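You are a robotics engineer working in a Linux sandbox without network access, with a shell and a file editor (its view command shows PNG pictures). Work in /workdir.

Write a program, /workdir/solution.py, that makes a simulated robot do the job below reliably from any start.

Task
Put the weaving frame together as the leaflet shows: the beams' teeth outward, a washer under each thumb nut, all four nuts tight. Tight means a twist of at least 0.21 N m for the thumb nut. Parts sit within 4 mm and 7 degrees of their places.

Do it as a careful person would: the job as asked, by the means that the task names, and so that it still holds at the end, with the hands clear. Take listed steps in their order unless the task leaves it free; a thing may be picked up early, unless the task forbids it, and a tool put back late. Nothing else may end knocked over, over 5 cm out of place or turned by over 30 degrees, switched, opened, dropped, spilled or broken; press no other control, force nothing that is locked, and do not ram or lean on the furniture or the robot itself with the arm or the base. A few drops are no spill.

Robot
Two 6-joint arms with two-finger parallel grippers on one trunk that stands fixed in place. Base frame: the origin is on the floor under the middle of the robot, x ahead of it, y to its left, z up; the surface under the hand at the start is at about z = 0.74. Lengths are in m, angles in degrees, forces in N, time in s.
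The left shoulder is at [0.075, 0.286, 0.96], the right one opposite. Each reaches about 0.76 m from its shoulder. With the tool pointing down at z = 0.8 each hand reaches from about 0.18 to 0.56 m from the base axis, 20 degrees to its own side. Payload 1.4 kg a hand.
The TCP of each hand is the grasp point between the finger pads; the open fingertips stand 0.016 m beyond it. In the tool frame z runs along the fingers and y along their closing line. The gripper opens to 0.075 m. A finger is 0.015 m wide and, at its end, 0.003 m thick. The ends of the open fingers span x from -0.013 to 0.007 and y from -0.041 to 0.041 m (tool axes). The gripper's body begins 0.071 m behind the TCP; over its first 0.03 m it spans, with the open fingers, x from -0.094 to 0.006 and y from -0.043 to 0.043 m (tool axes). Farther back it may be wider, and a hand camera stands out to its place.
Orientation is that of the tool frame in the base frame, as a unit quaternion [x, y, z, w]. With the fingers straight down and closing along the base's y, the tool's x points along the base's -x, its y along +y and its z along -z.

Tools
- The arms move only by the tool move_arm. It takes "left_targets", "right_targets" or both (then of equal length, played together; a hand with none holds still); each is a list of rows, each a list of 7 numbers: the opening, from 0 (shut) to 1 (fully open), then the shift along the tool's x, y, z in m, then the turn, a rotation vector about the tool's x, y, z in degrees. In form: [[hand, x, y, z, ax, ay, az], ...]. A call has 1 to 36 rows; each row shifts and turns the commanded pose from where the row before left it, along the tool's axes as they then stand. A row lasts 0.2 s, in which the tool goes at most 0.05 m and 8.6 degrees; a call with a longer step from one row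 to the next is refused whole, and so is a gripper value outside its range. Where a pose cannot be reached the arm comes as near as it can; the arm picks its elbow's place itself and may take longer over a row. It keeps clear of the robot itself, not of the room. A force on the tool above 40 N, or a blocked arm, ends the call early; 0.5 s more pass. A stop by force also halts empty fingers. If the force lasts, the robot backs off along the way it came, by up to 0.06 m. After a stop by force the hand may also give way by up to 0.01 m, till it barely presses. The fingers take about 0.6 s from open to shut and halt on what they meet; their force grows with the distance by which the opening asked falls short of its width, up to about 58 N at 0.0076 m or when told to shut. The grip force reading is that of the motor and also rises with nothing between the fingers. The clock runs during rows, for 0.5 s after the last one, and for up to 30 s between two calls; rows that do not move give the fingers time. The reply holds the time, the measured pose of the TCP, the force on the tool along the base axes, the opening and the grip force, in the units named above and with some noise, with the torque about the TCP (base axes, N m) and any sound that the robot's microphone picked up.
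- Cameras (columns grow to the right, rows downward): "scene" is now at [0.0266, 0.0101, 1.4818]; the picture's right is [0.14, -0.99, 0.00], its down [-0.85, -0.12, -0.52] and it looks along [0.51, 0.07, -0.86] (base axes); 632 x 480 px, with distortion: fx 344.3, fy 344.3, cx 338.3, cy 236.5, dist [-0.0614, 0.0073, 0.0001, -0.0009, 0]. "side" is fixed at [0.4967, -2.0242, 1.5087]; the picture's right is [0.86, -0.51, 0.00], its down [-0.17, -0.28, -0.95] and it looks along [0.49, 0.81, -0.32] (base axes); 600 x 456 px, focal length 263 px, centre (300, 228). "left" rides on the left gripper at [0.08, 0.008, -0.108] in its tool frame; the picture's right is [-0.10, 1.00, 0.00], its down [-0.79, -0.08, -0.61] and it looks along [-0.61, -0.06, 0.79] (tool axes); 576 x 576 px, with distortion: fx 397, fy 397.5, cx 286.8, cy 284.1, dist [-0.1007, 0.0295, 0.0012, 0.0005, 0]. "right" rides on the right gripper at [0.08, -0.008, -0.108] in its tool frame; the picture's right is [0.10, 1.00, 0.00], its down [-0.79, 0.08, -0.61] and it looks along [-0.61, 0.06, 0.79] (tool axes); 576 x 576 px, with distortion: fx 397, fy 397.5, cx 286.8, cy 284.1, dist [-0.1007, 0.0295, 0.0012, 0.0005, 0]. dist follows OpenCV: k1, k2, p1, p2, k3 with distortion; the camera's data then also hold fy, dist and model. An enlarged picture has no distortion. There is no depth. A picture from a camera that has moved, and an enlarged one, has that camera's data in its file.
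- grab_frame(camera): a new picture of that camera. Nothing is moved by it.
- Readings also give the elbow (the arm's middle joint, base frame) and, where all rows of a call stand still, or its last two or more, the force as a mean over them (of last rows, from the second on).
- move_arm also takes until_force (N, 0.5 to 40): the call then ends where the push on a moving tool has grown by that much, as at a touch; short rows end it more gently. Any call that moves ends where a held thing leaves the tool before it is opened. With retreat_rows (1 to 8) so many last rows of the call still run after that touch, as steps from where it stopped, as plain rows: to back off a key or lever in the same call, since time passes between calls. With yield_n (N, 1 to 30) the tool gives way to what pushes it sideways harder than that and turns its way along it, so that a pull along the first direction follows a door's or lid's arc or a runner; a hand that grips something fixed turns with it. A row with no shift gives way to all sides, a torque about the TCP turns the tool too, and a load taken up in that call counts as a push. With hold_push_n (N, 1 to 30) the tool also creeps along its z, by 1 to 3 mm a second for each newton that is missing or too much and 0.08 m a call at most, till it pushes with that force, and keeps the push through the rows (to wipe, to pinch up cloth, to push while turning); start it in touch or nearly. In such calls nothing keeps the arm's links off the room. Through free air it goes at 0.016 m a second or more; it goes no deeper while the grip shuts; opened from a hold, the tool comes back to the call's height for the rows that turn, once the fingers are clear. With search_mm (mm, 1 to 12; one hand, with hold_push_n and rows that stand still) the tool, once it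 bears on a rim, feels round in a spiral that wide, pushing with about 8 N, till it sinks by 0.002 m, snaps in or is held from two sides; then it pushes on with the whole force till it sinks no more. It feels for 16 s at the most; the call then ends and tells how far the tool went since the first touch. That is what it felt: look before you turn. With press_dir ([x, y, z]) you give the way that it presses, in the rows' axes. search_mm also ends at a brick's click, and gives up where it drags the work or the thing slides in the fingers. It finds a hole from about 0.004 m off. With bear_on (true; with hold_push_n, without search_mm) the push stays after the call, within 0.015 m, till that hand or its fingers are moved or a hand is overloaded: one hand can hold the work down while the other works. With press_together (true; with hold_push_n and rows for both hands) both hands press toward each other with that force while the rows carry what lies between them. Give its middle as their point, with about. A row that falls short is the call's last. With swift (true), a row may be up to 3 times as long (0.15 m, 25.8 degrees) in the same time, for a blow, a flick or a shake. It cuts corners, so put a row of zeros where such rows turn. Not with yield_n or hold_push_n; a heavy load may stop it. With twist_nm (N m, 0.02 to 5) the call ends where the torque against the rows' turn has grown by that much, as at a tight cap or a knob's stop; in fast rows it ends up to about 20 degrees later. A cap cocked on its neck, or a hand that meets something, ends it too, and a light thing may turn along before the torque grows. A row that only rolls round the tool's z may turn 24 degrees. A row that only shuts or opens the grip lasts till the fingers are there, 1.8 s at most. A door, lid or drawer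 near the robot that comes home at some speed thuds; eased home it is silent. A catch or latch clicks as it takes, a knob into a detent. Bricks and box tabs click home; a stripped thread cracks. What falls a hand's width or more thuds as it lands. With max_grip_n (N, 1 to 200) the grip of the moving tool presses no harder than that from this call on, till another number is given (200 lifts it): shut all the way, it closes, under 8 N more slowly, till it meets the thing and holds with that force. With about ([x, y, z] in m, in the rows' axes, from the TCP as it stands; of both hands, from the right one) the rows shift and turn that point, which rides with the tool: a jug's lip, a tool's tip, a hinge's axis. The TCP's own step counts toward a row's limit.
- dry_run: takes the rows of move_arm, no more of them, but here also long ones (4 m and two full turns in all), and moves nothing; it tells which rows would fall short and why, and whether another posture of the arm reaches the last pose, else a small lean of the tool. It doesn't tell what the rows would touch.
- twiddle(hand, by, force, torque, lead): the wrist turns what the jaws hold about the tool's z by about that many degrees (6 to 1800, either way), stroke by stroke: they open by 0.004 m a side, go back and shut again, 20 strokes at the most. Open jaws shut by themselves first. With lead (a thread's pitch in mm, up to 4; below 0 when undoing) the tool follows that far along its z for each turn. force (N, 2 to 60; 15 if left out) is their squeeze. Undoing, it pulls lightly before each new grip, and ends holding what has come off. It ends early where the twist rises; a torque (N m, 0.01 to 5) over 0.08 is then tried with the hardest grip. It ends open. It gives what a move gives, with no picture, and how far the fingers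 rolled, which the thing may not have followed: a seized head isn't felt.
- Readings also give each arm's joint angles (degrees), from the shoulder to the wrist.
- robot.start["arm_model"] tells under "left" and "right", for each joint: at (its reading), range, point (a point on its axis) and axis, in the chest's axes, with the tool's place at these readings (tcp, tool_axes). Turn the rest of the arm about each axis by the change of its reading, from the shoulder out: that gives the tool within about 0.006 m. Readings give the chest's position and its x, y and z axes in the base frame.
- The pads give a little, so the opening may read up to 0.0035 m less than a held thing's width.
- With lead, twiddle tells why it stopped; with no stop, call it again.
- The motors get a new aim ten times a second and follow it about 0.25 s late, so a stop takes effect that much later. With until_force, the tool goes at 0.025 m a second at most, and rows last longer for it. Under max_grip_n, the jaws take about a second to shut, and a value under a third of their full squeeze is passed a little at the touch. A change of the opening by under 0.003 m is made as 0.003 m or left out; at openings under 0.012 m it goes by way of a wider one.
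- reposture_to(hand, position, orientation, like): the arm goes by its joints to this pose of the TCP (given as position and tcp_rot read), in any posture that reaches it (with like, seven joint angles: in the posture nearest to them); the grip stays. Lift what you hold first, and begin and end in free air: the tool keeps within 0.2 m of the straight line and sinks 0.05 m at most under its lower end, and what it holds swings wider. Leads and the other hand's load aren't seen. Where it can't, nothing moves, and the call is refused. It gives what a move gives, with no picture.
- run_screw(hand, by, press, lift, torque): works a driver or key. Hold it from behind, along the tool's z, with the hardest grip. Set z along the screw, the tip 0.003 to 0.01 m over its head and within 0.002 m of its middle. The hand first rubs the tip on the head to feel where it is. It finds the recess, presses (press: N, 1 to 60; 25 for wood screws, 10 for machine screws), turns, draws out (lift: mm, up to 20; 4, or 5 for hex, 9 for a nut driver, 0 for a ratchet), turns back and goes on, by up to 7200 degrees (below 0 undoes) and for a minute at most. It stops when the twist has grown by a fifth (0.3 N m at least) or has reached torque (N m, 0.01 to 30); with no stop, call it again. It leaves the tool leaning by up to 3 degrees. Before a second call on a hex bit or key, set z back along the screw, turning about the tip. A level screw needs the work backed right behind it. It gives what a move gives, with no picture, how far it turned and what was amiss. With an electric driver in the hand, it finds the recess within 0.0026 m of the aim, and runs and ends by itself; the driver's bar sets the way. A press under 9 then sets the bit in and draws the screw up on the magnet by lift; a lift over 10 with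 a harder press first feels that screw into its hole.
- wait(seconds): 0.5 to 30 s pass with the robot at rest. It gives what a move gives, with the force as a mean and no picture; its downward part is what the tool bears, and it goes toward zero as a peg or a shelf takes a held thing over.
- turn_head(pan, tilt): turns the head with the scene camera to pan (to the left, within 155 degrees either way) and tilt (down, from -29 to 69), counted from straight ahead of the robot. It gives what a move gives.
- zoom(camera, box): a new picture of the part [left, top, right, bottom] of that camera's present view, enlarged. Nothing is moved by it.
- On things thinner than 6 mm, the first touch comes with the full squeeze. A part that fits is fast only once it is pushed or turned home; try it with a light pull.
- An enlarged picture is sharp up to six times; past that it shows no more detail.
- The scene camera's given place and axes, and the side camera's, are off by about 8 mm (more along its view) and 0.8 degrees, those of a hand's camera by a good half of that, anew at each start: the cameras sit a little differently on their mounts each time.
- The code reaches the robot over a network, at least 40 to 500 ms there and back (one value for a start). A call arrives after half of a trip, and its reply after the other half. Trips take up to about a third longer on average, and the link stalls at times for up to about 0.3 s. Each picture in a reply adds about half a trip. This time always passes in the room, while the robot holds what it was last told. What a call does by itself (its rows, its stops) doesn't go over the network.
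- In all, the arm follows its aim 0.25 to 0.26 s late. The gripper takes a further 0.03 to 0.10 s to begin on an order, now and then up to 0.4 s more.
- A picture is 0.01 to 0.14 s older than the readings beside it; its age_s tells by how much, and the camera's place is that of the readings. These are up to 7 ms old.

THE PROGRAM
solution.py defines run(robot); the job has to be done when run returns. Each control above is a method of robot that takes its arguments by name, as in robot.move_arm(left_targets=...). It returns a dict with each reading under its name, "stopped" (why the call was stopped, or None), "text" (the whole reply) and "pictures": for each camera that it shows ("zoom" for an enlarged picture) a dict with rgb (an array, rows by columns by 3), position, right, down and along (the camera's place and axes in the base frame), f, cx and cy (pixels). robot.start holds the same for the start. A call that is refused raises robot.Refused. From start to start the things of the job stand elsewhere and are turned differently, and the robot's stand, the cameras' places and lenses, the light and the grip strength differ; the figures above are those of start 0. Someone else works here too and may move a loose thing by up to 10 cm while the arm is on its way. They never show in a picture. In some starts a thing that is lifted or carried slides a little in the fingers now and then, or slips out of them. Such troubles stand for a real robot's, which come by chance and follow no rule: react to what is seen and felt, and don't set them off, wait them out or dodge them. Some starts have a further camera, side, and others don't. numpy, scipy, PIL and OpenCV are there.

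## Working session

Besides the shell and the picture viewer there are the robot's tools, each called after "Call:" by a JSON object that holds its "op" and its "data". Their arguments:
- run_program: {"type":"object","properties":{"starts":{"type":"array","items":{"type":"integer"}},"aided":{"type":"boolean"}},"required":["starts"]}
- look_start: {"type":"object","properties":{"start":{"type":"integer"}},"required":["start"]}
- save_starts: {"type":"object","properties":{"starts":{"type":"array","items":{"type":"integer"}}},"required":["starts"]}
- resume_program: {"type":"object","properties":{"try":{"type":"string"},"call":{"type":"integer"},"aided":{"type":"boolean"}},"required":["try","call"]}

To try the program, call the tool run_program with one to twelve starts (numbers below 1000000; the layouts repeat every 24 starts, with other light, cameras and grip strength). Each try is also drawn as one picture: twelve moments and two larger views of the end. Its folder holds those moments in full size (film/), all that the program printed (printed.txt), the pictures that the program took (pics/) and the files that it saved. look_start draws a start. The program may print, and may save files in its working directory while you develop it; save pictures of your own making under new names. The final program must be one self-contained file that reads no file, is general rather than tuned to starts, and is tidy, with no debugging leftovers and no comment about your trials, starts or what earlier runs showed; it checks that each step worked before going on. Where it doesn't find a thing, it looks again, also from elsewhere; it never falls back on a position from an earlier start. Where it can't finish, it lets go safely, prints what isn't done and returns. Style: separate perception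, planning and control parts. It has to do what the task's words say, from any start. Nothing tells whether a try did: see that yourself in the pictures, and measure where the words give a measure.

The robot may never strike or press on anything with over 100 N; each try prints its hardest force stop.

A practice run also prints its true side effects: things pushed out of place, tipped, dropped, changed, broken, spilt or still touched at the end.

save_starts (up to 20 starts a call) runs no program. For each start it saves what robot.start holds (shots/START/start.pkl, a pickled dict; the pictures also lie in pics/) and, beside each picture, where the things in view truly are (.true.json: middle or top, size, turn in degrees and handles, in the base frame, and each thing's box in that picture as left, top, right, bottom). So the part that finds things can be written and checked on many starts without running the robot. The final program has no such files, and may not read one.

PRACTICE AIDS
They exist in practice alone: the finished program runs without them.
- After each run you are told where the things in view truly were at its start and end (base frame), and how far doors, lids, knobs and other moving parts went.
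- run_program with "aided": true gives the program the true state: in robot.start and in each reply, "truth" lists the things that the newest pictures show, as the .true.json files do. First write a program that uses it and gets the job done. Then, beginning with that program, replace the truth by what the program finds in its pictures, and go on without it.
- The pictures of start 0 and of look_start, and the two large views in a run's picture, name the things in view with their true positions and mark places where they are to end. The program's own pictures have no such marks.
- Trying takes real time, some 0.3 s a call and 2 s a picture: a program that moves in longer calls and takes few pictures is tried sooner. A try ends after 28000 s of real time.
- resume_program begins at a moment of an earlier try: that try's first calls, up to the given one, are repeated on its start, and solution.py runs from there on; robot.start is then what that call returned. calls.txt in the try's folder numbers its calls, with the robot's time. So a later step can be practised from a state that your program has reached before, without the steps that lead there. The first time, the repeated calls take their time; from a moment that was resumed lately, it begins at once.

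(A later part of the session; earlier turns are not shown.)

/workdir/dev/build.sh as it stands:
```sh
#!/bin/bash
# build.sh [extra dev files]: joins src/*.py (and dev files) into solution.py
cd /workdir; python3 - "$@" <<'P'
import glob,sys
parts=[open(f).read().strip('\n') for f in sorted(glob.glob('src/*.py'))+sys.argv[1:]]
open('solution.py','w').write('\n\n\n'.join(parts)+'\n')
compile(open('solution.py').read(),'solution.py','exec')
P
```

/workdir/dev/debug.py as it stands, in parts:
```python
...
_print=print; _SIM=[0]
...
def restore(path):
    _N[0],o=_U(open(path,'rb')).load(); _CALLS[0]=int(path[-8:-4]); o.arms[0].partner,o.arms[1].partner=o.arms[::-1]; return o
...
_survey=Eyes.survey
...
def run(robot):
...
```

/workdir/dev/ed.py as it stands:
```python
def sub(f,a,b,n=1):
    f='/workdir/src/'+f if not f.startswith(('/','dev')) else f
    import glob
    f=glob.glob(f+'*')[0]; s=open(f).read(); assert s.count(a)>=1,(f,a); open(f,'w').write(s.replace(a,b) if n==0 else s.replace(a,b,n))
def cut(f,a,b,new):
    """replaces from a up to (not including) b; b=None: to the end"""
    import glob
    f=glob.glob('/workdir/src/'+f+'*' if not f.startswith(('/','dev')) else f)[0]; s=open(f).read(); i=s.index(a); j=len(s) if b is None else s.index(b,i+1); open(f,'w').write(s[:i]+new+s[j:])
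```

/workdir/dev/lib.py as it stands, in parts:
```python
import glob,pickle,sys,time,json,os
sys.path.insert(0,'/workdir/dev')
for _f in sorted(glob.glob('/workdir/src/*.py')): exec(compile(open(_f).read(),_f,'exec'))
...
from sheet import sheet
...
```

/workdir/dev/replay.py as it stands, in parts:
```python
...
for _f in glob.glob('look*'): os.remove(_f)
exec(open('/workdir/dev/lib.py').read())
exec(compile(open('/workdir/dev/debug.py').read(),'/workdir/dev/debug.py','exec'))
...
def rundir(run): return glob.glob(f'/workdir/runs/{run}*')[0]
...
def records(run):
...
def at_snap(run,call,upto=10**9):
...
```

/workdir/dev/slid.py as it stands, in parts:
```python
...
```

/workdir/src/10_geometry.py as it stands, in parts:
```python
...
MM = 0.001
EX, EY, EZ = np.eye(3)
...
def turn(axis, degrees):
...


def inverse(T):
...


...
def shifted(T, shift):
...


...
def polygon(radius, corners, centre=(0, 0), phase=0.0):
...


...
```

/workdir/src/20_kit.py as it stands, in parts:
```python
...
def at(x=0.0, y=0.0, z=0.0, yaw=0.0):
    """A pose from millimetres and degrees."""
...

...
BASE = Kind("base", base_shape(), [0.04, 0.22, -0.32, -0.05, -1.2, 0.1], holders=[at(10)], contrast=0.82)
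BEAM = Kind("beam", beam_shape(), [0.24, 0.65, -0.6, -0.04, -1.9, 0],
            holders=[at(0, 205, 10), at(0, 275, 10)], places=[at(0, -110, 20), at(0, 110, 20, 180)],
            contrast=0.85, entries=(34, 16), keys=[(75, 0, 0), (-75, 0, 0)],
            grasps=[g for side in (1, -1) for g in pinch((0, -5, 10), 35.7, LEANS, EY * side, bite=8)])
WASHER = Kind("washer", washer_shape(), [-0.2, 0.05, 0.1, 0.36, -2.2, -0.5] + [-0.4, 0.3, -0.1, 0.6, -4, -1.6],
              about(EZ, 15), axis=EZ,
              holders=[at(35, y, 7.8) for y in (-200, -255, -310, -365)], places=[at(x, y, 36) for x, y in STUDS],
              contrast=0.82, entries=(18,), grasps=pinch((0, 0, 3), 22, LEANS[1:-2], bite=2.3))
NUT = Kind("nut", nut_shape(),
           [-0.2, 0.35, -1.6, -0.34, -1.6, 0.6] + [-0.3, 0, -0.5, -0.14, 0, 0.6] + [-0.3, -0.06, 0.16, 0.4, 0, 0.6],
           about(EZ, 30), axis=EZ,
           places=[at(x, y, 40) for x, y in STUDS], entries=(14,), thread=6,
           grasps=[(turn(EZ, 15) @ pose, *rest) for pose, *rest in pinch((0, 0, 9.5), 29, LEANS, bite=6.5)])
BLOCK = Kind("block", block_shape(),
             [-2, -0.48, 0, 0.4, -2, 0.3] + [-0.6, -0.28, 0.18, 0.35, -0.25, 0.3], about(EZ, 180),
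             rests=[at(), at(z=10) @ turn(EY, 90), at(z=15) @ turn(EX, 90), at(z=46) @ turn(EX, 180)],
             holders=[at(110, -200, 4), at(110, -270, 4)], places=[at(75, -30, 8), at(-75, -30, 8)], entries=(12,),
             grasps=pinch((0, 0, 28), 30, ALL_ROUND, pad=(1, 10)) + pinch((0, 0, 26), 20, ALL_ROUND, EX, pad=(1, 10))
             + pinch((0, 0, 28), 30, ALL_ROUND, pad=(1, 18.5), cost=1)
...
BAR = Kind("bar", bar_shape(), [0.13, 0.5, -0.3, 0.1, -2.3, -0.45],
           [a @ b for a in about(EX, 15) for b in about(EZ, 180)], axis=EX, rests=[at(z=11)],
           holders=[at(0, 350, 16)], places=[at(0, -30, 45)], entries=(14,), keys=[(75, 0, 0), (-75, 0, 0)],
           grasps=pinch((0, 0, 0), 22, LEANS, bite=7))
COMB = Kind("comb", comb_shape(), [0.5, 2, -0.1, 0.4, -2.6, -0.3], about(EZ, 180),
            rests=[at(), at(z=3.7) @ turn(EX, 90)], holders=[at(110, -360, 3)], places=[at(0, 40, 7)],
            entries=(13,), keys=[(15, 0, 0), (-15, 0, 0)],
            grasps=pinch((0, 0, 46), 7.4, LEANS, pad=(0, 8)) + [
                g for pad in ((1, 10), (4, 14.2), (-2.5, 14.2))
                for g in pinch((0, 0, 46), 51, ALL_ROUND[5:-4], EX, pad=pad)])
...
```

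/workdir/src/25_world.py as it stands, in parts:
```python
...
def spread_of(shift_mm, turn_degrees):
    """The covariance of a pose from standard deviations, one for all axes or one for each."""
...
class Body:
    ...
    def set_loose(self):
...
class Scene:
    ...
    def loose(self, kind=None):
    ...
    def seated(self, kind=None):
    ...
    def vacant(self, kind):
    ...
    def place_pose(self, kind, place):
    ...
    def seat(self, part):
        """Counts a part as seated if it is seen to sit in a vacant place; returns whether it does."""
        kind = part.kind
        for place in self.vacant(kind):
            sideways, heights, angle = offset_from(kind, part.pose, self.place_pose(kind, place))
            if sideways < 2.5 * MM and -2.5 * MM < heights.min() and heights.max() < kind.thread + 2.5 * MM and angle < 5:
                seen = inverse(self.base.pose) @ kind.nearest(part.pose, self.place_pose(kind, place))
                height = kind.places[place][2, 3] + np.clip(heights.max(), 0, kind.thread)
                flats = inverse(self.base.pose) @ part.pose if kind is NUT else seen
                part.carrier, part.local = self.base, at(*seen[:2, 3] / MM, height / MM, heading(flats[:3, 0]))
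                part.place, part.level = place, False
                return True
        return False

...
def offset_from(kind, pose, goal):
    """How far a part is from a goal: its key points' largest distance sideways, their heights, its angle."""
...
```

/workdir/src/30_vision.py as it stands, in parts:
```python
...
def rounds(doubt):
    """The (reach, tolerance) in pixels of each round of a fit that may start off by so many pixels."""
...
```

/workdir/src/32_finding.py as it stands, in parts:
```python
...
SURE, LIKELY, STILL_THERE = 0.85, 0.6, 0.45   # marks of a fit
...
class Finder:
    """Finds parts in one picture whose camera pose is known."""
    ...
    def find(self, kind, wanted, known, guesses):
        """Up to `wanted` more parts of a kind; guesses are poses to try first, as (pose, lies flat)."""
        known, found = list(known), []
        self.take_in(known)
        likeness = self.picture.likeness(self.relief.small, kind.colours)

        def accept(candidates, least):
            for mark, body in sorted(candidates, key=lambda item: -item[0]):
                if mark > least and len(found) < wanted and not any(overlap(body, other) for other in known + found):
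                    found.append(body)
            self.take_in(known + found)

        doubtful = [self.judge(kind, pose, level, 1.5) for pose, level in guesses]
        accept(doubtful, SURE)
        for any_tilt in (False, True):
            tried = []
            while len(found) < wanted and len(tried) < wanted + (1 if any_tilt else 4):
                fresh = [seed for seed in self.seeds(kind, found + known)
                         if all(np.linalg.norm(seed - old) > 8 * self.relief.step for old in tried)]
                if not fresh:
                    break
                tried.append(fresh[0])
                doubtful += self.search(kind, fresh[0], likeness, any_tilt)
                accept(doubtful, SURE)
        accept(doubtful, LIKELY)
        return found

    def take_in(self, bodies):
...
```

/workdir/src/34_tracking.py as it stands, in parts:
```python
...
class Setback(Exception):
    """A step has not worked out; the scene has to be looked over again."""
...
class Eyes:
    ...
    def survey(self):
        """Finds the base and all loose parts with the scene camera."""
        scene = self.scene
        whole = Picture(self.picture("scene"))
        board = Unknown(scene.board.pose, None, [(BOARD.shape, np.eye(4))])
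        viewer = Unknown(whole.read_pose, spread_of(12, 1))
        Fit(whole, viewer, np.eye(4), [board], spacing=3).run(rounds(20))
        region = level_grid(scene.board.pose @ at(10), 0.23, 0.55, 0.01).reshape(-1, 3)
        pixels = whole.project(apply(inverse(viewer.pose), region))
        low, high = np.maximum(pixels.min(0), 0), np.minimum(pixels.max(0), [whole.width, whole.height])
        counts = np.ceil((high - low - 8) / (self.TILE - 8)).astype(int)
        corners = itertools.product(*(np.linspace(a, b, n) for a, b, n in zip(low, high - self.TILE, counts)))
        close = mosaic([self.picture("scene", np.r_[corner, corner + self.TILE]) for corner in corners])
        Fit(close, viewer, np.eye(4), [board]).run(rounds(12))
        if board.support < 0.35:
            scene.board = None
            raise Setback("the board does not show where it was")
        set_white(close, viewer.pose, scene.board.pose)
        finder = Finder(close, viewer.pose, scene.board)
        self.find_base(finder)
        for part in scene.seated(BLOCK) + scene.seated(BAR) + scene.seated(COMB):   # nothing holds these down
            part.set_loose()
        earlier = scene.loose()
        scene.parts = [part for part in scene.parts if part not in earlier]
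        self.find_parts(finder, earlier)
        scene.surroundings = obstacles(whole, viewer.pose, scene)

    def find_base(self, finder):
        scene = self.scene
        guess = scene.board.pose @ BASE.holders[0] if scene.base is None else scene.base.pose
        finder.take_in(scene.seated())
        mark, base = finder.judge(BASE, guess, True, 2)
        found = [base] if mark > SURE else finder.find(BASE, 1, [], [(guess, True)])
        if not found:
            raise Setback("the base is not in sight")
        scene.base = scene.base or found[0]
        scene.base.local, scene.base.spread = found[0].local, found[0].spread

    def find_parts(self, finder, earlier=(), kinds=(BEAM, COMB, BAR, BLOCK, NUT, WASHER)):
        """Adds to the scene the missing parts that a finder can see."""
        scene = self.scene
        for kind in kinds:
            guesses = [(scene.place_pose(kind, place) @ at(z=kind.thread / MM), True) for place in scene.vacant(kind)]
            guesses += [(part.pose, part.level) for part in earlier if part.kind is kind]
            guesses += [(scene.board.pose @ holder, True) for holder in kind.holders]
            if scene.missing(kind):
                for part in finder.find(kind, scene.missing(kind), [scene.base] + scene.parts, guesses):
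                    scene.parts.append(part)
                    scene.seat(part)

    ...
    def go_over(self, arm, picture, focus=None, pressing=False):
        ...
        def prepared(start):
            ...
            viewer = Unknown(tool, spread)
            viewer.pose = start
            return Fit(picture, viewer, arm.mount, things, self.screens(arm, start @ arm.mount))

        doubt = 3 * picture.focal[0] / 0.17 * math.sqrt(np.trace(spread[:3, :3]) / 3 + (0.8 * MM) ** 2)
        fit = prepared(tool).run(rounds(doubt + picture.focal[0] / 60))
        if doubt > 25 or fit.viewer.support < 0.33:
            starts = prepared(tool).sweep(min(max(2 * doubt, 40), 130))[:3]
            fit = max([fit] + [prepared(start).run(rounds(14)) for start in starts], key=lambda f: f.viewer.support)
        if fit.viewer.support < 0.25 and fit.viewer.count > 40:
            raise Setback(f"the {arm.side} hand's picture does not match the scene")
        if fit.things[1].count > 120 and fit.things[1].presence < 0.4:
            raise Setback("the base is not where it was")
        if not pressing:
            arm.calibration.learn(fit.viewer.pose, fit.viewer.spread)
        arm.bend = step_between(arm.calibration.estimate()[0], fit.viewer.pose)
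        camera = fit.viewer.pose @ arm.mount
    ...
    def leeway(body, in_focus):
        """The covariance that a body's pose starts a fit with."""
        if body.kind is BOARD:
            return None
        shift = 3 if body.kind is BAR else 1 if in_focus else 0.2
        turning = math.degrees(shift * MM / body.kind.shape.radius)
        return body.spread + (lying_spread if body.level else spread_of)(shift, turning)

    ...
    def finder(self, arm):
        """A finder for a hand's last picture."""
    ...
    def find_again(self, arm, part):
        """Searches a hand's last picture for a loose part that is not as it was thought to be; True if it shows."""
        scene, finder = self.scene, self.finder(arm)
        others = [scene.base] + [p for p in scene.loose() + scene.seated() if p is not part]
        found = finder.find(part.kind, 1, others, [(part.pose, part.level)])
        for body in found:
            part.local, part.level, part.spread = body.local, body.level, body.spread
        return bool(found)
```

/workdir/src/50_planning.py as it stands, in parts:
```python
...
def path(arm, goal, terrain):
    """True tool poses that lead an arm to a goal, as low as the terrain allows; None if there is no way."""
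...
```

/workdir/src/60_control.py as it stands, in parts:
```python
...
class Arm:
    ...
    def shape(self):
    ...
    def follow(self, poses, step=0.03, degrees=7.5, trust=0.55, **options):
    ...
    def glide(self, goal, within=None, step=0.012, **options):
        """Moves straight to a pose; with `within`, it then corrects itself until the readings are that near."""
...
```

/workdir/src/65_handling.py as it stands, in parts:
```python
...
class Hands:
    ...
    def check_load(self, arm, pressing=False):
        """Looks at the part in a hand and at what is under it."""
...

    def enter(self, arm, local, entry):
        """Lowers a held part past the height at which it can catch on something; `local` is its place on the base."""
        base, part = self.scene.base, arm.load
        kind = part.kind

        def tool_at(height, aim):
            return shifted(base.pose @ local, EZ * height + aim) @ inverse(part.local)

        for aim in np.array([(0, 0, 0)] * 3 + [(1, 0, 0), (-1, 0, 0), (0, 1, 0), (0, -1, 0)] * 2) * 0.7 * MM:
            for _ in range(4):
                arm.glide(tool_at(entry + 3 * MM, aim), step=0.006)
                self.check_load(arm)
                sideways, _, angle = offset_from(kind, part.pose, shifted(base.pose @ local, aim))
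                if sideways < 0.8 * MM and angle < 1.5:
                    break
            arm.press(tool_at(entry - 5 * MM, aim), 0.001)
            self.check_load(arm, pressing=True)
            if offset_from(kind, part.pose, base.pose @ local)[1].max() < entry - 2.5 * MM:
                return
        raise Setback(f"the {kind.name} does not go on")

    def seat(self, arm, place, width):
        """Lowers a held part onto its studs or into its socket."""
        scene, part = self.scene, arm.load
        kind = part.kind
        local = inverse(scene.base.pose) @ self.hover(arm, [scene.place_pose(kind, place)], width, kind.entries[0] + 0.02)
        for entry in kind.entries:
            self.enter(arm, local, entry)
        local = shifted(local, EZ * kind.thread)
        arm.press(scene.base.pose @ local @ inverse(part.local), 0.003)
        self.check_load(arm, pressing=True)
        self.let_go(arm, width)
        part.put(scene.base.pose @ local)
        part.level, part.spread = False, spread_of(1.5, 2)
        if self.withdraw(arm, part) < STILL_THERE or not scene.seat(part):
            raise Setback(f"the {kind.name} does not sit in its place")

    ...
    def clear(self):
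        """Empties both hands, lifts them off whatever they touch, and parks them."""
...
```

```bash
cd /workdir && python3 - <<'E'
import sys; sys.path.insert(0,'/workdir/dev')
from ed import *
sub('34',"""            fit = max([fit] + [prepared(start).run(rounds(14)) for start in starts], key=lambda f: f.viewer.support)""",
"""            fits = [prepared(start).run(rounds(14) + rounds(30)) for start in starts]
            fit = max([fit] + fits, key=lambda f: f.viewer.support)""")
sub('34',"kinds=(BEAM, COMB, BAR, BLOCK, NUT, WASHER)","kinds=(BEAM, COMB, BLOCK, BAR, NUT, WASHER)")
sub('34',"shift = 3 if body.kind is BAR else 1 if in_focus else 0.2","shift = 3 if body.kind is BAR and body.level else 1 if in_focus else 0.2")
sub('25',"if sideways < 2.5 * MM and -2.5 * MM < heights.min() and","if sideways < 3.5 * MM and -6 * MM < heights.min() and")
sub('20',"places=[at(0, 40, 7)],\n            entries=(13,)","places=[at(0, 40, 5)],\n            entries=(15,)")
sub('65',"part.level, part.spread = False, spread_of(1.5, 2)","part.level, part.spread = False, spread_of(1.2, math.degrees(1.2 * MM / kind.shape.radius))")
E
cat > dev/resurvey.py <<'E'
# resurvey.py RUN[:k] ... : redoes a run's surveys (the k-th, default last) from scratch with the present code
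exec(open('/workdir/dev/replay.py').read())
def surveys(run):
    rec=records(run); return [i for i in range(len(rec)-1) if rec[i][0]=='grab_frame' and rec[i][1]['camera']=='scene' and rec[i+1][0]=='zoom']
J=Finder.judge; notes=[]
def judge(self,kind,pose,level,leeway):
    m,b=J(self,kind,pose,level,leeway)
    if leeway==1.5 and m>.3: notes.append(f'{kind.name[:2]}{m:.2f}')
    return m,b
Finder.judge=judge
def resurvey(run,k=-1):
    i=surveys(run)[k]; rec=records(run); call=sum(isinstance(r[2],dict) for r in rec[1:i])
    snaps=sorted(glob.glob(rundir(run)+'/snap*.pkl')); h=at_snap(run,int(snaps[0][-8:-4])); h.eyes.robot._r.i=i-1; sc=h.scene; sc.parts=[]; sc.base=None
    if FIXED:
        hh=restore([s for s in snaps if int(s[-8:-4])<=call][-1]); hh.eyes.robot=h.eyes.robot; h=hh; sc=h.scene
    notes.clear(); t=time.time(); _survey(h.eyes)
    _print(run,call,'%.0fs'%(time.time()-t),*notes,'| seated',*[p.kind.name[:2] for p in sc.seated()],'| loose',*[p.kind.name[:2]+'~'*(not p.level) for p in sc.loose()]); return h
FIXED='-f' in sys.argv
if __name__=='__main__':
  for a in sys.argv[1:]:
    if a!='-f': r,_,k=a.partition(':'); resurvey(r,int(k or -1))
E
python3 dev/resurvey.py 030_start24 030_start25 030_start27 030_start31 030_start31:1 030_start24:1
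```

```text
030_start24 188 4s ba0.84 be1.05 be1.06 co0.95 bl0.85 bl1.21 ba1.13 wa1.17 wa1.11 wa1.11 wa1.08 | seated co bl bl ba | loose be be nu nu nu nu wa wa wa wa
030_start25 222 7s ba0.81 be1.05 be1.04 co1.04 bl0.65 bl0.87 ba1.00 wa1.02 wa1.08 wa1.10 wa1.10 | seated bl bl ba | loose be be co nu nu nu nu wa wa wa wa
030_start27 218 63s ba0.74 be1.04 be1.02 co0.92 bl0.72 bl0.97 ba1.01 wa1.01 wa1.06 wa1.07 wa1.04 | seated co bl bl ba | loose be be nu nu nu nu wa wa wa wa
030_start31 369 52s ba0.73 be1.04 be0.98 co0.90 bl0.71 bl0.86 ba0.93 wa0.92 wa0.94 wa0.97 wa0.94 | seated co bl ba | loose be be bl~ nu nu nu nu wa wa wa wa
030_start31 218 7s ba0.81 be1.04 be0.99 bl0.71 bl0.85 ba0.92 wa0.94 wa0.95 wa0.98 wa0.95 | seated bl ba | loose be be co bl~ nu nu nu nu wa wa wa wa
030_start24 150 1s be1.05 be1.06 co1.04 bl0.86 bl1.19 ba1.15 wa1.17 wa1.10 wa1.12 wa1.08 | seated bl bl ba | loose be be co nu nu nu nu wa wa wa wa
```

```bash
cd /workdir && python3 - <<'E'
import sys; sys.path.insert(0,'/workdir/dev')
from ed import *
cut('65','    def enter(self, arm, local, entry):','    def seat(self, arm, place, width):','''    def enter(self, arm, local, entry):
        """Lowers a held part past the height at which it can catch on something; `local` is its place on the base.

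        If it stops on the rim, it is led round in widening circles under light pressure until it drops in.
        """
        base, part = self.scene.base, arm.load

        def tool_at(height, aside=0.0):
            return shifted(base.pose @ local, EZ * height + aside) @ inverse(part.local)

        for _ in range(3):
            for _ in range(4):
                arm.glide(tool_at(entry + 3 * MM), step=0.006)
                self.check_load(arm)
                sideways, _, angle = offset_from(part.kind, part.pose, base.pose @ local)
                if sideways < 0.9 * MM and angle < 1.5:
                    break
            aim = np.zeros(3)
            for radius in np.array([0, 3, 4.5, 6]) * MM:
                for x, y in np.tile(polygon(radius, 9), (2, 1))[:12 * (radius > 0)]:
                    circle.append(tool_at(entry - 4 * MM, aim + (x, y, 0)))
                arm.follow(circle + [tool_at(entry - 5.5 * MM, aim)], 0.005 if radius else 0.001, trust=0)
                self.check_load(arm, pressing=True)
                if offset_from(part.kind, part.pose, base.pose @ local)[1].max() < entry - 2.8 * MM:
                    return
                aim = np.clip(aim - 0.7 * (part.pose - base.pose @ local)[:3, 3] * [1, 1, 0], -4 * MM, 4 * MM)
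        raise Setback(f"the {part.kind.name} does not go on")

''')
sub('65','''                for x, y in np.tile(polygon(radius, 9), (2, 1))[:12 * (radius > 0)]:
                    circle.append(tool_at(entry - 4 * MM, aim + (x, y, 0)))
                arm.follow(circle + [tool_at(entry - 5.5 * MM, aim)], 0.005 if radius else 0.001, trust=0)
''','''                circle = [tool_at(entry - 4 * MM, aim + turn(EZ, bearing)[:3, 0] * radius) for bearing in range(0, 480, 40)]
                arm.follow(circle * (radius > 0) + [tool_at(entry - 5.5 * MM, aim)], max(radius * 0.7, MM), trust=0)
''')
sub('65',"for radius in np.array([0, 3, 4.5, 6]) * MM:","for radius in (0, 3 * MM, 4.5 * MM, 6 * MM):")
sub('34','''        for part in scene.seated(BLOCK) + scene.seated(BAR) + scene.seated(COMB):   # nothing holds these down
            part.set_loose()
''','''        for part in scene.seated(BAR) + scene.seated(BLOCK) + scene.seated(COMB):   # nothing holds these down
            finder.take_in([scene.base] + [other for other in scene.seated() if other is not part])
            if finder.judge(part.kind, part.pose, True, 1.5)[0] < LIKELY:
                part.set_loose()
''')
sub('34','''            guesses = [(scene.place_pose(kind, place) @ at(z=kind.thread / MM), True) for place in scene.vacant(kind)]
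            guesses += [(part.pose, part.level) for part in earlier if part.kind is kind]
            guesses += [(scene.board.pose @ holder, True) for holder in kind.holders]
''','''            seats = [scene.place_pose(kind, place) @ at(z=kind.thread / MM) for place in scene.vacant(kind)]
            guesses = [(pose, True, 0.15) for pose in seats + [scene.board.pose @ holder for holder in kind.holders]]
            guesses += [(part.pose, part.level, 0.0) for part in earlier if part.kind is kind]
''')
sub('34','finder.find(BASE, 1, [], [(guess, True)])','finder.find(BASE, 1, [], [(guess, True, 0.15)])')
sub('34','[(part.pose, part.level)])\n        for body','[(part.pose, part.level, 0.0)])\n        for body')
sub('32','guesses are poses to try first, as (pose, lies flat)."""','guesses are tried first, as (pose, lies flat, bonus on its mark)."""')
sub('32','''        doubtful = [self.judge(kind, pose, level, 1.5) for pose, level in guesses]
''','''        doubtful = [(mark + bonus, body) for pose, level, bonus in guesses
                    for mark, body in [self.judge(kind, pose, level, 1.5)]]
''')
E
grep -n "def find_base" -A12 src/34_tracking.py; python3 dev/resurvey.py 030_start27 030_start31 030_start31:1; python3 dev/resurvey.py -f 030_start24 030_start25 030_start27 030_start31
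```

```text
116:    def find_base(self, finder):
117-        scene = self.scene
118-        guess = scene.board.pose @ BASE.holders[0] if scene.base is None else scene.base.pose
119-        finder.take_in(scene.seated())
120-        mark, base = finder.judge(BASE, guess, True, 2)
121-        found = [base] if mark > SURE else finder.find(BASE, 1, [], [(guess, True, 0.15)])
122-        if not found:
123-            raise Setback("the base is not in sight")
124-        scene.base = scene.base or found[0]
125-        scene.base.local, scene.base.spread = found[0].local, found[0].spread
126-
127-    def find_parts(self, finder, earlier=(), kinds=(BEAM, COMB, BLOCK, BAR, NUT, WASHER)):
128-        """Adds to the scene the missing parts that a finder can see."""
030_start27 218 1s ba0.74 be1.04 be1.02 co0.92 bl0.72 bl0.97 ba1.01 wa1.01 wa1.06 wa1.07 wa1.04 | seated co bl bl ba | loose be be nu nu nu nu wa wa wa wa
030_start31 369 1s ba0.73 be1.04 be0.98 co0.90 bl0.71 bl0.86 ba0.94 wa0.92 wa0.94 wa0.97 wa0.94 | seated co bl bl ba | loose be be nu nu nu nu wa wa wa wa
030_start31 218 1s ba0.81 be1.04 be0.99 bl0.71 bl0.85 ba0.94 wa0.94 wa0.95 wa0.98 wa0.95 | seated bl bl ba | loose be be co nu nu nu nu wa wa wa wa
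030_start24 188 1s ba1.17 bl1.34 bl1.13 be1.05 be1.06 be1.06 be1.05 co0.96 nu1.70 nu1.53 nu1.44 nu1.28 wa1.17 wa1.11 wa1.11 wa1.08 wa1.16 wa1.13 wa1.11 wa1.08 | seated ba bl bl co | loose be be nu nu nu nu wa wa wa wa
030_start25 222 1s bl0.65 bl0.86 be1.05 be1.04 be1.06 be1.04 co1.04 co1.04 ba1.02 nu1.62 nu1.52 nu1.52 nu1.34 wa1.02 wa1.08 wa1.10 wa1.10 wa1.09 wa1.11 wa1.08 wa1.02 | seated bl bl ba | loose be be co nu nu nu nu wa wa wa wa
030_start27 218 1s ba0.73 ba1.02 bl1.09 bl1.05 be1.04 be1.02 be1.04 be1.02 co0.93 nu1.63 nu1.59 nu1.54 nu1.46 wa1.01 wa1.06 wa1.07 wa1.04 wa1.08 wa1.06 wa1.04 wa1.02 | seated ba bl bl co | loose be be nu nu nu nu wa wa wa wa
030_start31 369 1s ba0.74 ba0.97 bl1.03 bl0.94 be1.04 be0.98 be1.04 be0.98 co0.89 nu1.56 nu1.54 nu1.45 nu1.45 wa0.92 wa0.94 wa0.97 wa0.94 wa0.97 wa0.94 wa0.94 wa0.92 | seated ba bl bl co | loose be be nu nu nu nu wa wa wa wa
```

```bash
cd /workdir && python3 - <<'E'
import sys; sys.path.insert(0,'/workdir/dev')
from ed import *
sub('34','''        finder.take_in(scene.seated())
        mark, base = finder.judge(BASE, guess, True, 2)
        found = [base] if mark > SURE else finder.find(BASE, 1, [], [(guess, True, 0.15)])
''','''        found = finder.find(BASE, 1, scene.seated(), [(guess, True, 0.15)])
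''')
E
python3 dev/resurvey.py -f 030_start27 030_start31; python3 dev/resurvey.py 030_start27:0 030_start31:0 030_start24:0 030_start25:0; python3 dev/t7.py 0 | cut -c1-600; dev/build.sh dev/debug.py
```

```text
030_start27 218 1s ba0.83 ba1.01 bl1.09 bl1.05 be1.04 be1.02 be1.04 be1.02 co0.93 nu1.63 nu1.59 nu1.54 nu1.46 wa1.01 wa1.06 wa1.07 wa1.04 wa1.08 wa1.06 wa1.04 wa1.02 | seated ba bl bl co | loose be be nu nu nu nu wa wa wa wa
030_start31 369 1s ba0.84 ba0.97 bl1.02 bl0.94 be1.04 be0.98 be1.04 be0.98 co0.89 nu1.56 nu1.54 nu1.45 nu1.45 wa0.92 wa0.94 wa0.97 wa0.94 wa0.97 wa0.94 wa0.94 wa0.92 | seated ba bl bl co | loose be be nu nu nu nu wa wa wa wa
030_start27 5 2s ba0.97 be1.04 be1.03 co1.06 wa1.02 wa1.08 wa1.05 wa1.06 | seated | loose be be co bl bl ba nu nu nu nu wa wa wa wa
030_start31 7 2s ba0.93 be1.04 be0.99 co1.03 wa0.93 wa0.93 wa0.96 wa0.94 | seated | loose be be co bl bl~ ba nu nu nu nu wa wa wa wa
030_start24 7 3s ba1.05 be1.05 be1.06 co1.03 wa0.89 wa1.13 wa1.12 wa1.09 | seated | loose be be co bl bl~ ba nu nu nu nu wa wa wa wa
030_start25 5 3s ba0.96 be1.04 be1.03 co1.03 wa1.03 wa1.08 wa1.07 wa1.11 | seated | loose be be co bl bl~ ba nu nu nu nu wa wa wa wa
0 beL35>0(3) beL0>s(8) beL10>1(0) waR35>1(3) waR0>s(9) waL28>0(2) waR10>3(0) blR31>s(4) waR35>2(5) nuL28>0(2) nuR35>1(4) nuR0>3(0) nuL28>2(2) Tl90 Tl120 Tr120 Tr60 blR45>0(7) blR24>1(1) baL28>0(2) coR48>0(7) sim 1030s cpu 12s
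```

Call:
{"op": "run_program", "data": {"starts": [48,28,32,30]}}

```text
start 48: the program ran to its end; ended at 1361 s after 743 calls; force stops 0; side effects: none; picture: runs/031_start48/film.png
truly, at the start (base frame, m): toothed warp beam middle [0.51, 0.27, 0.767], turned -90.0 degrees; heddle block middle [0.571, -0.125, 0.768], turned 12.0 degrees; toothed warp beam middle [0.51, 0.34, 0.767], turned -90.0 degrees; heddle block middle [0.408, -0.283, 0.772], turned -116.0 degrees; grooved heddle bar middle [0.574, 0.486, 0.76], turned 134.0 degrees; weaving comb middle [0.62, -0.29, 0.789], turned -90.0 degrees; thick washer middle [0.544, -0.13, 0.759], turned -89.0 degrees; thick washer middle [0.545, -0.185, 0.759], turned -90.0 degrees; thick washer middle [0.545, -0.24, 0.759], turned -90.0 degrees; thick washer middle [0.545, -0.295, 0.759], turned -90.0 degrees; thumb nut middle [0.382, -0.163, 0.756], turned -147.0 degrees; thumb nut middle [0.368, -0.107, 0.756], turned -162.0 degrees; thumb nut middle [0.495, -0.203, 0.756], turned -163.0 degrees; thumb nut middle [0.38, -0.226, 0.756], turned -12.0 degrees; frame base middle [0.52, 0.07, 0.776], turned -90.0 degrees; weaving frame board middle [0.51, 0.07, 0.754], turned -90.0 degrees
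truly, at the end (base frame, m): toothed warp beam middle [0.521, -0.045, 0.777], turned -90.0 degrees; heddle block middle [0.445, 0.039, 0.78], turned -89.0 degrees; toothed warp beam middle [0.518, 0.185, 0.777], turned 91.0 degrees; heddle block middle [0.595, 0.041, 0.78], turned -90.0 degrees; grooved heddle bar middle [0.518, 0.04, 0.794], turned 91.0 degrees; weaving comb middle [0.519, 0.11, 0.791], turned -90.0 degrees; thick washer middle [0.596, -0.039, 0.787], turned -40.0 degrees; thick washer middle [0.592, 0.181, 0.787], turned -180.0 degrees; thick washer middle [0.446, -0.04, 0.787], turned -14.0 degrees; thumb nut middle [0.596, -0.039, 0.796], turned 143.0 degrees; thumb nut middle [0.593, 0.181, 0.796], turned -141.0 degrees; thumb nut middle [0.443, 0.179, 0.796], turned 172.0 degrees; thumb nut middle [0.446, -0.041, 0.796], turned 103.0 degrees
Looking again: the right hand did not get there (stopped in row 14 (right hand): the held thing left the tool; the commanded pose is now the measured one).
Looking again: the bar has gone from under the hand.
The weaving frame is put together.

start 28: the program ran to its end; ended at 1427 s after 801 calls; force stops 0; side effects: none; picture: runs/031_start28/film.png
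truly, at the start (base frame, m): toothed warp beam middle [0.46, 0.27, 0.767], turned -90.0 degrees; heddle block middle [0.523, -0.102, 0.761], turned 89.0 degrees; toothed warp beam middle [0.46, 0.34, 0.767], turned -90.0 degrees; heddle block middle [0.61, -0.219, 0.772], turned 101.0 degrees; grooved heddle bar middle [0.376, 0.465, 0.76], turned 69.0 degrees; weaving comb middle [0.57, -0.29, 0.789], turned -90.0 degrees; thick washer middle [0.495, -0.13, 0.759], turned -90.0 degrees; thick washer middle [0.495, -0.185, 0.759], turned -90.0 degrees; thick washer middle [0.495, -0.24, 0.759], turned -90.0 degrees; thick washer middle [0.495, -0.295, 0.759], turned -90.0 degrees; thumb nut middle [0.321, -0.124, 0.756], turned 162.0 degrees; thumb nut middle [0.511, -0.34, 0.756], turned -56.0 degrees; thumb nut middle [0.342, -0.307, 0.756], turned -74.0 degrees; thumb nut middle [0.331, -0.2, 0.756], turned 114.0 degrees; frame base middle [0.47, 0.07, 0.776], turned -90.0 degrees; weaving frame board middle [0.46, 0.07, 0.754], turned -90.0 degrees
truly, at the end (base frame, m): toothed warp beam middle [0.466, -0.043, 0.777], turned -91.0 degrees; heddle block middle [0.393, 0.042, 0.78], turned 89.0 degrees; toothed warp beam middle [0.47, 0.186, 0.777], turned 89.0 degrees; heddle block middle [0.543, 0.04, 0.78], turned 89.0 degrees; grooved heddle bar middle [0.469, 0.041, 0.794], turned 89.0 degrees; weaving comb middle [0.469, 0.112, 0.791], turned -91.0 degrees; thick washer middle [0.541, -0.039, 0.787], turned -17.0 degrees; thick washer middle [0.544, 0.18, 0.787], turned -54.0 degrees; thumb nut middle [0.545, 0.18, 0.796], turned 158.0 degrees; thumb nut middle [0.395, 0.182, 0.796], turned -43.0 degrees; thumb nut middle [0.392, -0.038, 0.796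], turned -60.0 degrees; thumb nut middle [0.542, -0.04, 0.796], turned 18.0 degrees
Looking again: the washer does not sit in its place.
Looking again: the washer cannot be set down as it is held.
Looking again: the washer has not come along.
Looking again: no washer can be taken to its place.
The weaving frame is put together.

start 32: the program ran to its end; ended at 771 s after 461 calls; force stops 0; side effects: none; picture: runs/031_start32/film.png
truly, at the start (base frame, m): toothed warp beam middle [0.41, 0.37, 0.767], turned -90.0 degrees; heddle block middle [0.279, -0.014, 0.772], turned 53.0 degrees; toothed warp beam middle [0.41, 0.44, 0.767], turned -90.0 degrees; heddle block middle [0.467, -0.123, 0.767], turned -9.0 degrees; grooved heddle bar middle [0.401, 0.55, 0.76], turned 93.0 degrees; weaving comb middle [0.52, -0.19, 0.789], turned -90.0 degrees; thick washer middle [0.445, -0.03, 0.759], turned -90.0 degrees; thick washer middle [0.445, -0.085, 0.759], turned -90.0 degrees; thick washer middle [0.444, -0.143, 0.759], turned -85.0 degrees; thick washer middle [0.445, -0.195, 0.759], turned -90.0 degrees; thumb nut middle [0.268, -0.095, 0.756], turned 78.0 degrees; thumb nut middle [0.329, -0.259, 0.751], turned -6.0 degrees; thumb nut middle [0.402, -0.174, 0.756], turned 91.0 degrees; thumb nut middle [0.285, -0.162, 0.756], turned 26.0 degrees; frame base middle [0.42, 0.17, 0.776], turned -90.0 degrees; weaving frame board middle [0.41, 0.17, 0.754], turned -90.0 degrees
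truly, at the end (base frame, m): toothed warp beam middle [0.419, 0.284, 0.777], turned 90.0 degrees; heddle block middle [0.279, -0.014, 0.772], turned 53.0 degrees; toothed warp beam middle [0.42, 0.054, 0.777], turned -90.0 degrees; heddle block middle [0.288, -0.208, 0.764], turned -5.0 degrees; grooved heddle bar middle [0.401, 0.55, 0.76], turned 93.0 degrees; weaving comb middle [0.52, -0.19, 0.789], turned -90.0 degrees; thick washer middle [0.494, 0.28, 0.787], turned 174.0 degrees; thick washer middle [0.495, 0.059, 0.787], turned -23.0 degrees; thick washer middle [0.42, 0.135, 0.751], turned -58.0 degrees; thick washer middle [0.345, 0.059, 0.787], turned -20.0 degrees; thumb nut middle [0.268, -0.095, 0.756], turned 78.0 degrees; thumb nut middle [0.329, -0.26, 0.751], turned -7.0 degrees; thumb nut middle [0.402, -0.174, 0.756], turned 91.0 degrees; thumb nut middle [0.285, -0.162, 0.756], turned 26.0 degrees
Looking again: the washer cannot be set down as it is held.
Looking again: the fingers did not close on the washer as they should.
Looking again: the washer cannot be set down as it is held.
Looking again: the washer is not in the fingers as it was.
Looking again: the fingers did not close on the washer as they should.
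Looking again: the fingers did not close on the washer as they should.
Looking again: the fingers did not close on the washer as they should.
Looking again: the fingers did not close on the washer as they should.
Looking again: the fingers did not close on the washer as they should.
Not done: a washer is not in its place; a nut is not in its place; a nut is not in its place; a nut is not in its place; a nut is not in its place; a block is not in its place; a block is not in its place; a bar is not in its place; a comb is not in its place.

start 30: the program ran to its end; ended at 1515 s after 847 calls; force stops 0; side effects: none; picture: runs/031_start30/film.png
truly, at the start (base frame, m): toothed warp beam middle [0.51, 0.32, 0.767], turned -90.0 degrees; heddle block middle [0.481, -0.115, 0.772], turned 70.0 degrees; toothed warp beam middle [0.51, 0.39, 0.767], turned -90.0 degrees; heddle block middle [0.62, -0.15, 0.776], turned -90.0 degrees; grooved heddle bar middle [0.515, 0.528, 0.76], turned 91.0 degrees; weaving comb middle [0.62, -0.24, 0.789], turned -90.0 degrees; thick washer middle [0.545, -0.08, 0.759], turned -90.0 degrees; thick washer middle [0.545, -0.135, 0.759], turned -90.0 degrees; thick washer middle [0.545, -0.19, 0.759], turned -90.0 degrees; thick washer middle [0.545, -0.245, 0.759], turned -90.0 degrees; thumb nut middle [0.423, -0.045, 0.756], turned 60.0 degrees; thumb nut middle [0.538, -0.309, 0.749], turned -170.0 degrees; thumb nut middle [0.374, -0.253, 0.756], turned 97.0 degrees; thumb nut middle [0.495, -0.23, 0.756], turned -62.0 degrees; frame base middle [0.52, 0.12, 0.776], turned -90.0 degrees; weaving frame board middle [0.51, 0.12, 0.754], turned -90.0 degrees
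truly, at the end (base frame, m): toothed warp beam middle [0.521, 0.005, 0.777], turned -89.0 degrees; heddle block middle [0.595, 0.092, 0.78], turned 91.0 degrees; toothed warp beam middle [0.518, 0.235, 0.777], turned 91.0 degrees; heddle block middle [0.445, 0.09, 0.78], turned -89.0 degrees; grooved heddle bar middle [0.519, 0.091, 0.794], turned 91.0 degrees; weaving comb middle [0.519, 0.161, 0.791], turned -89.0 degrees; thick washer middle [0.443, 0.23, 0.787], turned 66.0 degrees; thumb nut middle [0.593, 0.232, 0.796], turned 110.0 degrees; thumb nut middle [0.443, 0.23, 0.796], turned -28.0 degrees; thumb nut middle [0.446, 0.01, 0.796], turned -34.0 degrees; thumb nut middle [0.596, 0.012, 0.796], turned -10.0 degrees
Looking again: the washer is not in the fingers as it was.
Looking again: the washer does not sit in its place.
Looking again: the washer does not sit in its place.
The weaving frame is put together.
```

```bash
cd /workdir
W=150 dev/L 031_start32 'MOVE|SLIDE|slid|SETBACK|STOP|SOUND|FOUND|REFUSED|Error'; W=150 dev/L 031_start28 'MOVE.*washer|SLIDE|slid|SETBACK|STOP|SOUND|FOUND|REFUSED|Error';  W=150 dev/L 031_start30 'MOVE.*washer|SLIDE|slid|SETBACK|STOP|SOUND|FOUND|REFUSED|Error'; W=150 dev/L 031_start48 'MOVE.*washer|SLIDE|slid|SETBACK|STOP|SOUND|FOUND|REFUSED|Error'
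```

```text
== 031_start32
[37] MOVE left beam from [408.8 440.4 767.] cost 0.0 lean 0 w 0.0357 to 0 t=61
[72] MOVE left beam from [409.9 370.4 767.] cost 17.0 lean 20 w 0.0357 to (([361.4, -103.9, 749.]), -89, 0) t=123
[89] MOVE right beam from [356.4 -103.7 757.] cost 7.7 lean 0 w 0.0357 to (([363.8, -113.9, 749.]), -119, 0) t=151
[108] MOVE left beam from [360.4 -111.7 757.] cost 1.3 lean 10 w 0.0357 to 1 t=182
[134] MOVE left washer from [450.5 -28.8 758.9] cost 0.3 lean 10 w 0.022 to 0 t=231
[155] MOVE left washer from [451.3 -84.1 758.9] cost 2.0 lean 28 w 0.022 to 1 t=284
[165] SETBACK Looking again: the washer cannot be set down as it is held. hover<seat<carry<fill<work sim 292 real 300
[182] MOVE left washer from [451.4 -85.1 762.3] cost 1.9 lean 27 w 0.022 to 1 t=325
[199] SETBACK Looking again: the fingers did not close on the washer as they should. take<carry<fill<work sim 341 real 345
[212] MOVE left washer from [453.8 -87. 758.8] cost 2.0 lean 28 w 0.022 to 1 t=360
[239] MOVE right washer from [452.8 -193.9 758.8] cost 0.0 lean 0 w 0.022 to 3 t=440
[256] SETBACK Looking again: the washer cannot be set down as it is held. hover<seat<carry<fill<work sim 428 real 462
[272] MOVE right washer from [451.2 -191.6 758.8] cost 0.3 lean 10 w 0.022 to 3 t=486
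[292] MOVE right block from [473.2 -121.3 767.3] cost 4.2 lean 3 w 0.02 to (([321. , -219.2, 764.]), -89, 90) t=527
[294] True FOUND AGAIN 1/0 False 0s
[309] MOVE left washer from [450.7 -141.5 758.8] cost 3.1 lean 35 w 0.022 to 2 t=560
[328] SETBACK Looking again: the washer is not in the fingers as it was. check_load<enter<seat<carry<fill<work sim 545 real 604
[345] MOVE left washer from [422.7 134.8 753.9] cost 0.0 lean 0 w 0.022 to 2 t=632
[352] SETBACK Looking again: the fingers did not close on the washer as they should. take<carry<fill<work sim 582 real 643
[364] MOVE left washer from [422.9 134.8 753.8] cost 0.0 lean 0 w 0.022 to 2 t=655
[373] SETBACK Looking again: the fingers did not close on the washer as they should. take<carry<fill<work sim 610 real 668
[407] MOVE left washer from [421.8 135.5 753.8] cost 0.0 lean 0 w 0.022 to 2 t=725
[420] SETBACK Looking again: the fingers did not close on the washer as they should. take<carry<fill<work sim 709 real 745
[432] MOVE left washer from [421.9 135.2 753.8] cost 0.0 lean 0 w 0.022 to 2 t=757
[440] SETBACK Looking again: the fingers did not close on the washer as they should. take<carry<fill<work sim 736 real 771
[452] MOVE left washer from [421.6 135.7 753.8] cost 0.0 lean 0 w 0.022 to 2 t=783
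[459] SETBACK Looking again: the fingers did not close on the washer as they should. take<carry<fill<work sim 761 real 797
== 031_start28
[141] MOVE right washer from [500.1 -177.4 758.8] cost 2.1 lean 28 w 0.022 to 1 t=229
[169] MOVE right washer from [499.7 -232.2 758.8] cost 7.0 lean 0 w 0.022 to (([343., 22., 749.]), 0, 0) t=275
[187] MOVE left washer from [343.3 20.8 751.] cost 0.6 lean 10 w 0.022 to 0 t=306
[219] SETBACK Looking again: the washer does not sit in its place. seat<carry<fill<work sim 354 real 370
[230] MOVE right washer from [499.3 -286.6 758.8] cost 0.3 lean 10 w 0.022 to 3 t=382
[239] SETBACK Looking again: the washer cannot be set down as it is held. hover<seat<carry<fill<work sim 382 real 397
[251] MOVE right washer from [500.5 -121.8 758.8] cost 0.3 lean 10 w 0.022 to 3 t=419
[274] SLIDE right washer [505.8 -286. 757.2] by [-80. 0. 0.] lean 28
[281] False FOUND AGAIN 0/0 False 1s
[281] SETBACK Looking again: the washer has not come along. slide<carry<fill<work sim 448 real 472
[308] MOVE right washer from [507.6 -285.9 756.] cost 3.6 lean 10 w 0.022 to 2 t=520
[310] True FOUND AGAIN 7/66 False 1s
[310] SETBACK Looking again: no washer can be taken to its place. fill<work sim 499 real 527
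[320] MOVE right washer from [507.3 -285.8 756.5] cost 3.4 lean 7 w 0.022 to 2 t=540
[664] True FOUND AGAIN 0/0 True 9s
[687] True FOUND AGAIN 1/1 False 0s
== 031_start30
[176] MOVE left washer from [545.2 -78.1 758.8] cost 4.5 lean 35 w 0.022 to 0 t=401
[211] SETBACK Looking again: the washer is not in the fingers as it was. check_load<enter<seat<carry<fill<work sim 338 real 468
[228] MOVE left washer from [392.3 284.7 752.7] cost 2.0 lean 28 w 0.022 to 0 t=506
[270] MOVE right washer from [545.7 -132.9 758.8] cost 5.3 lean 35 w 0.022 to 1 t=622
[294] MOVE right washer from [546. -187.9 758.8] cost 0.5 lean 10 w 0.022 to 3 t=689
[318] SETBACK Looking again: the washer does not sit in its place. seat<carry<fill<work sim 498 real 731
[331] MOVE right washer from [546.9 -242.8 758.8] cost 6.7 lean 10 w 0.022 to (([385., 55., 749.]), 1, 0) t=747
[348] MOVE left washer from [384.8 54. 751.] cost 0.0 lean 0 w 0.022 to 2 t=782
[370] SETBACK Looking again: the washer does not sit in its place. seat<carry<fill<work sim 580 real 836
[470] True FOUND AGAIN 0/0 False 0s
[795] True FOUND AGAIN 0/0 True 6s
== 031_start48
[121] MOVE right washer from [539.5 -192. 758.8] cost 3.1 lean 35 w 0.022 to 1 t=227
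[144] MOVE right washer from [539.1 -246.8 758.8] cost 8.4 lean 0 w 0.022 to (([380.5, -3.5, 749.]), 0, 0) t=270
[173] MOVE left washer from [380.7 -4. 751.] cost 2.0 lean 28 w 0.022 to 0 t=317
[198] MOVE right washer from [538.5 -301.5 758.9] cost 0.3 lean 10 w 0.022 to 3 t=366
[247] MOVE right washer from [539.1 -136.8 758.9] cost 4.4 lean 35 w 0.022 to 2 t=451
[319] STOP move_arm stopped in row 14 (right hand): the held thing left the tool; the commanded pose is now the measured one
[319] SETBACK Looking again: the right hand did not get there (stopped in row 14 (right hand): the held thing left the tool; the commanded pose is now
[668] True FOUND AGAIN 62/0 True 1s
[670] False FOUND AGAIN 0/0 True 6s
[672] SETBACK Looking again: the bar has gone from under the hand. take<carry<fill<work sim 1253 real 2588
```

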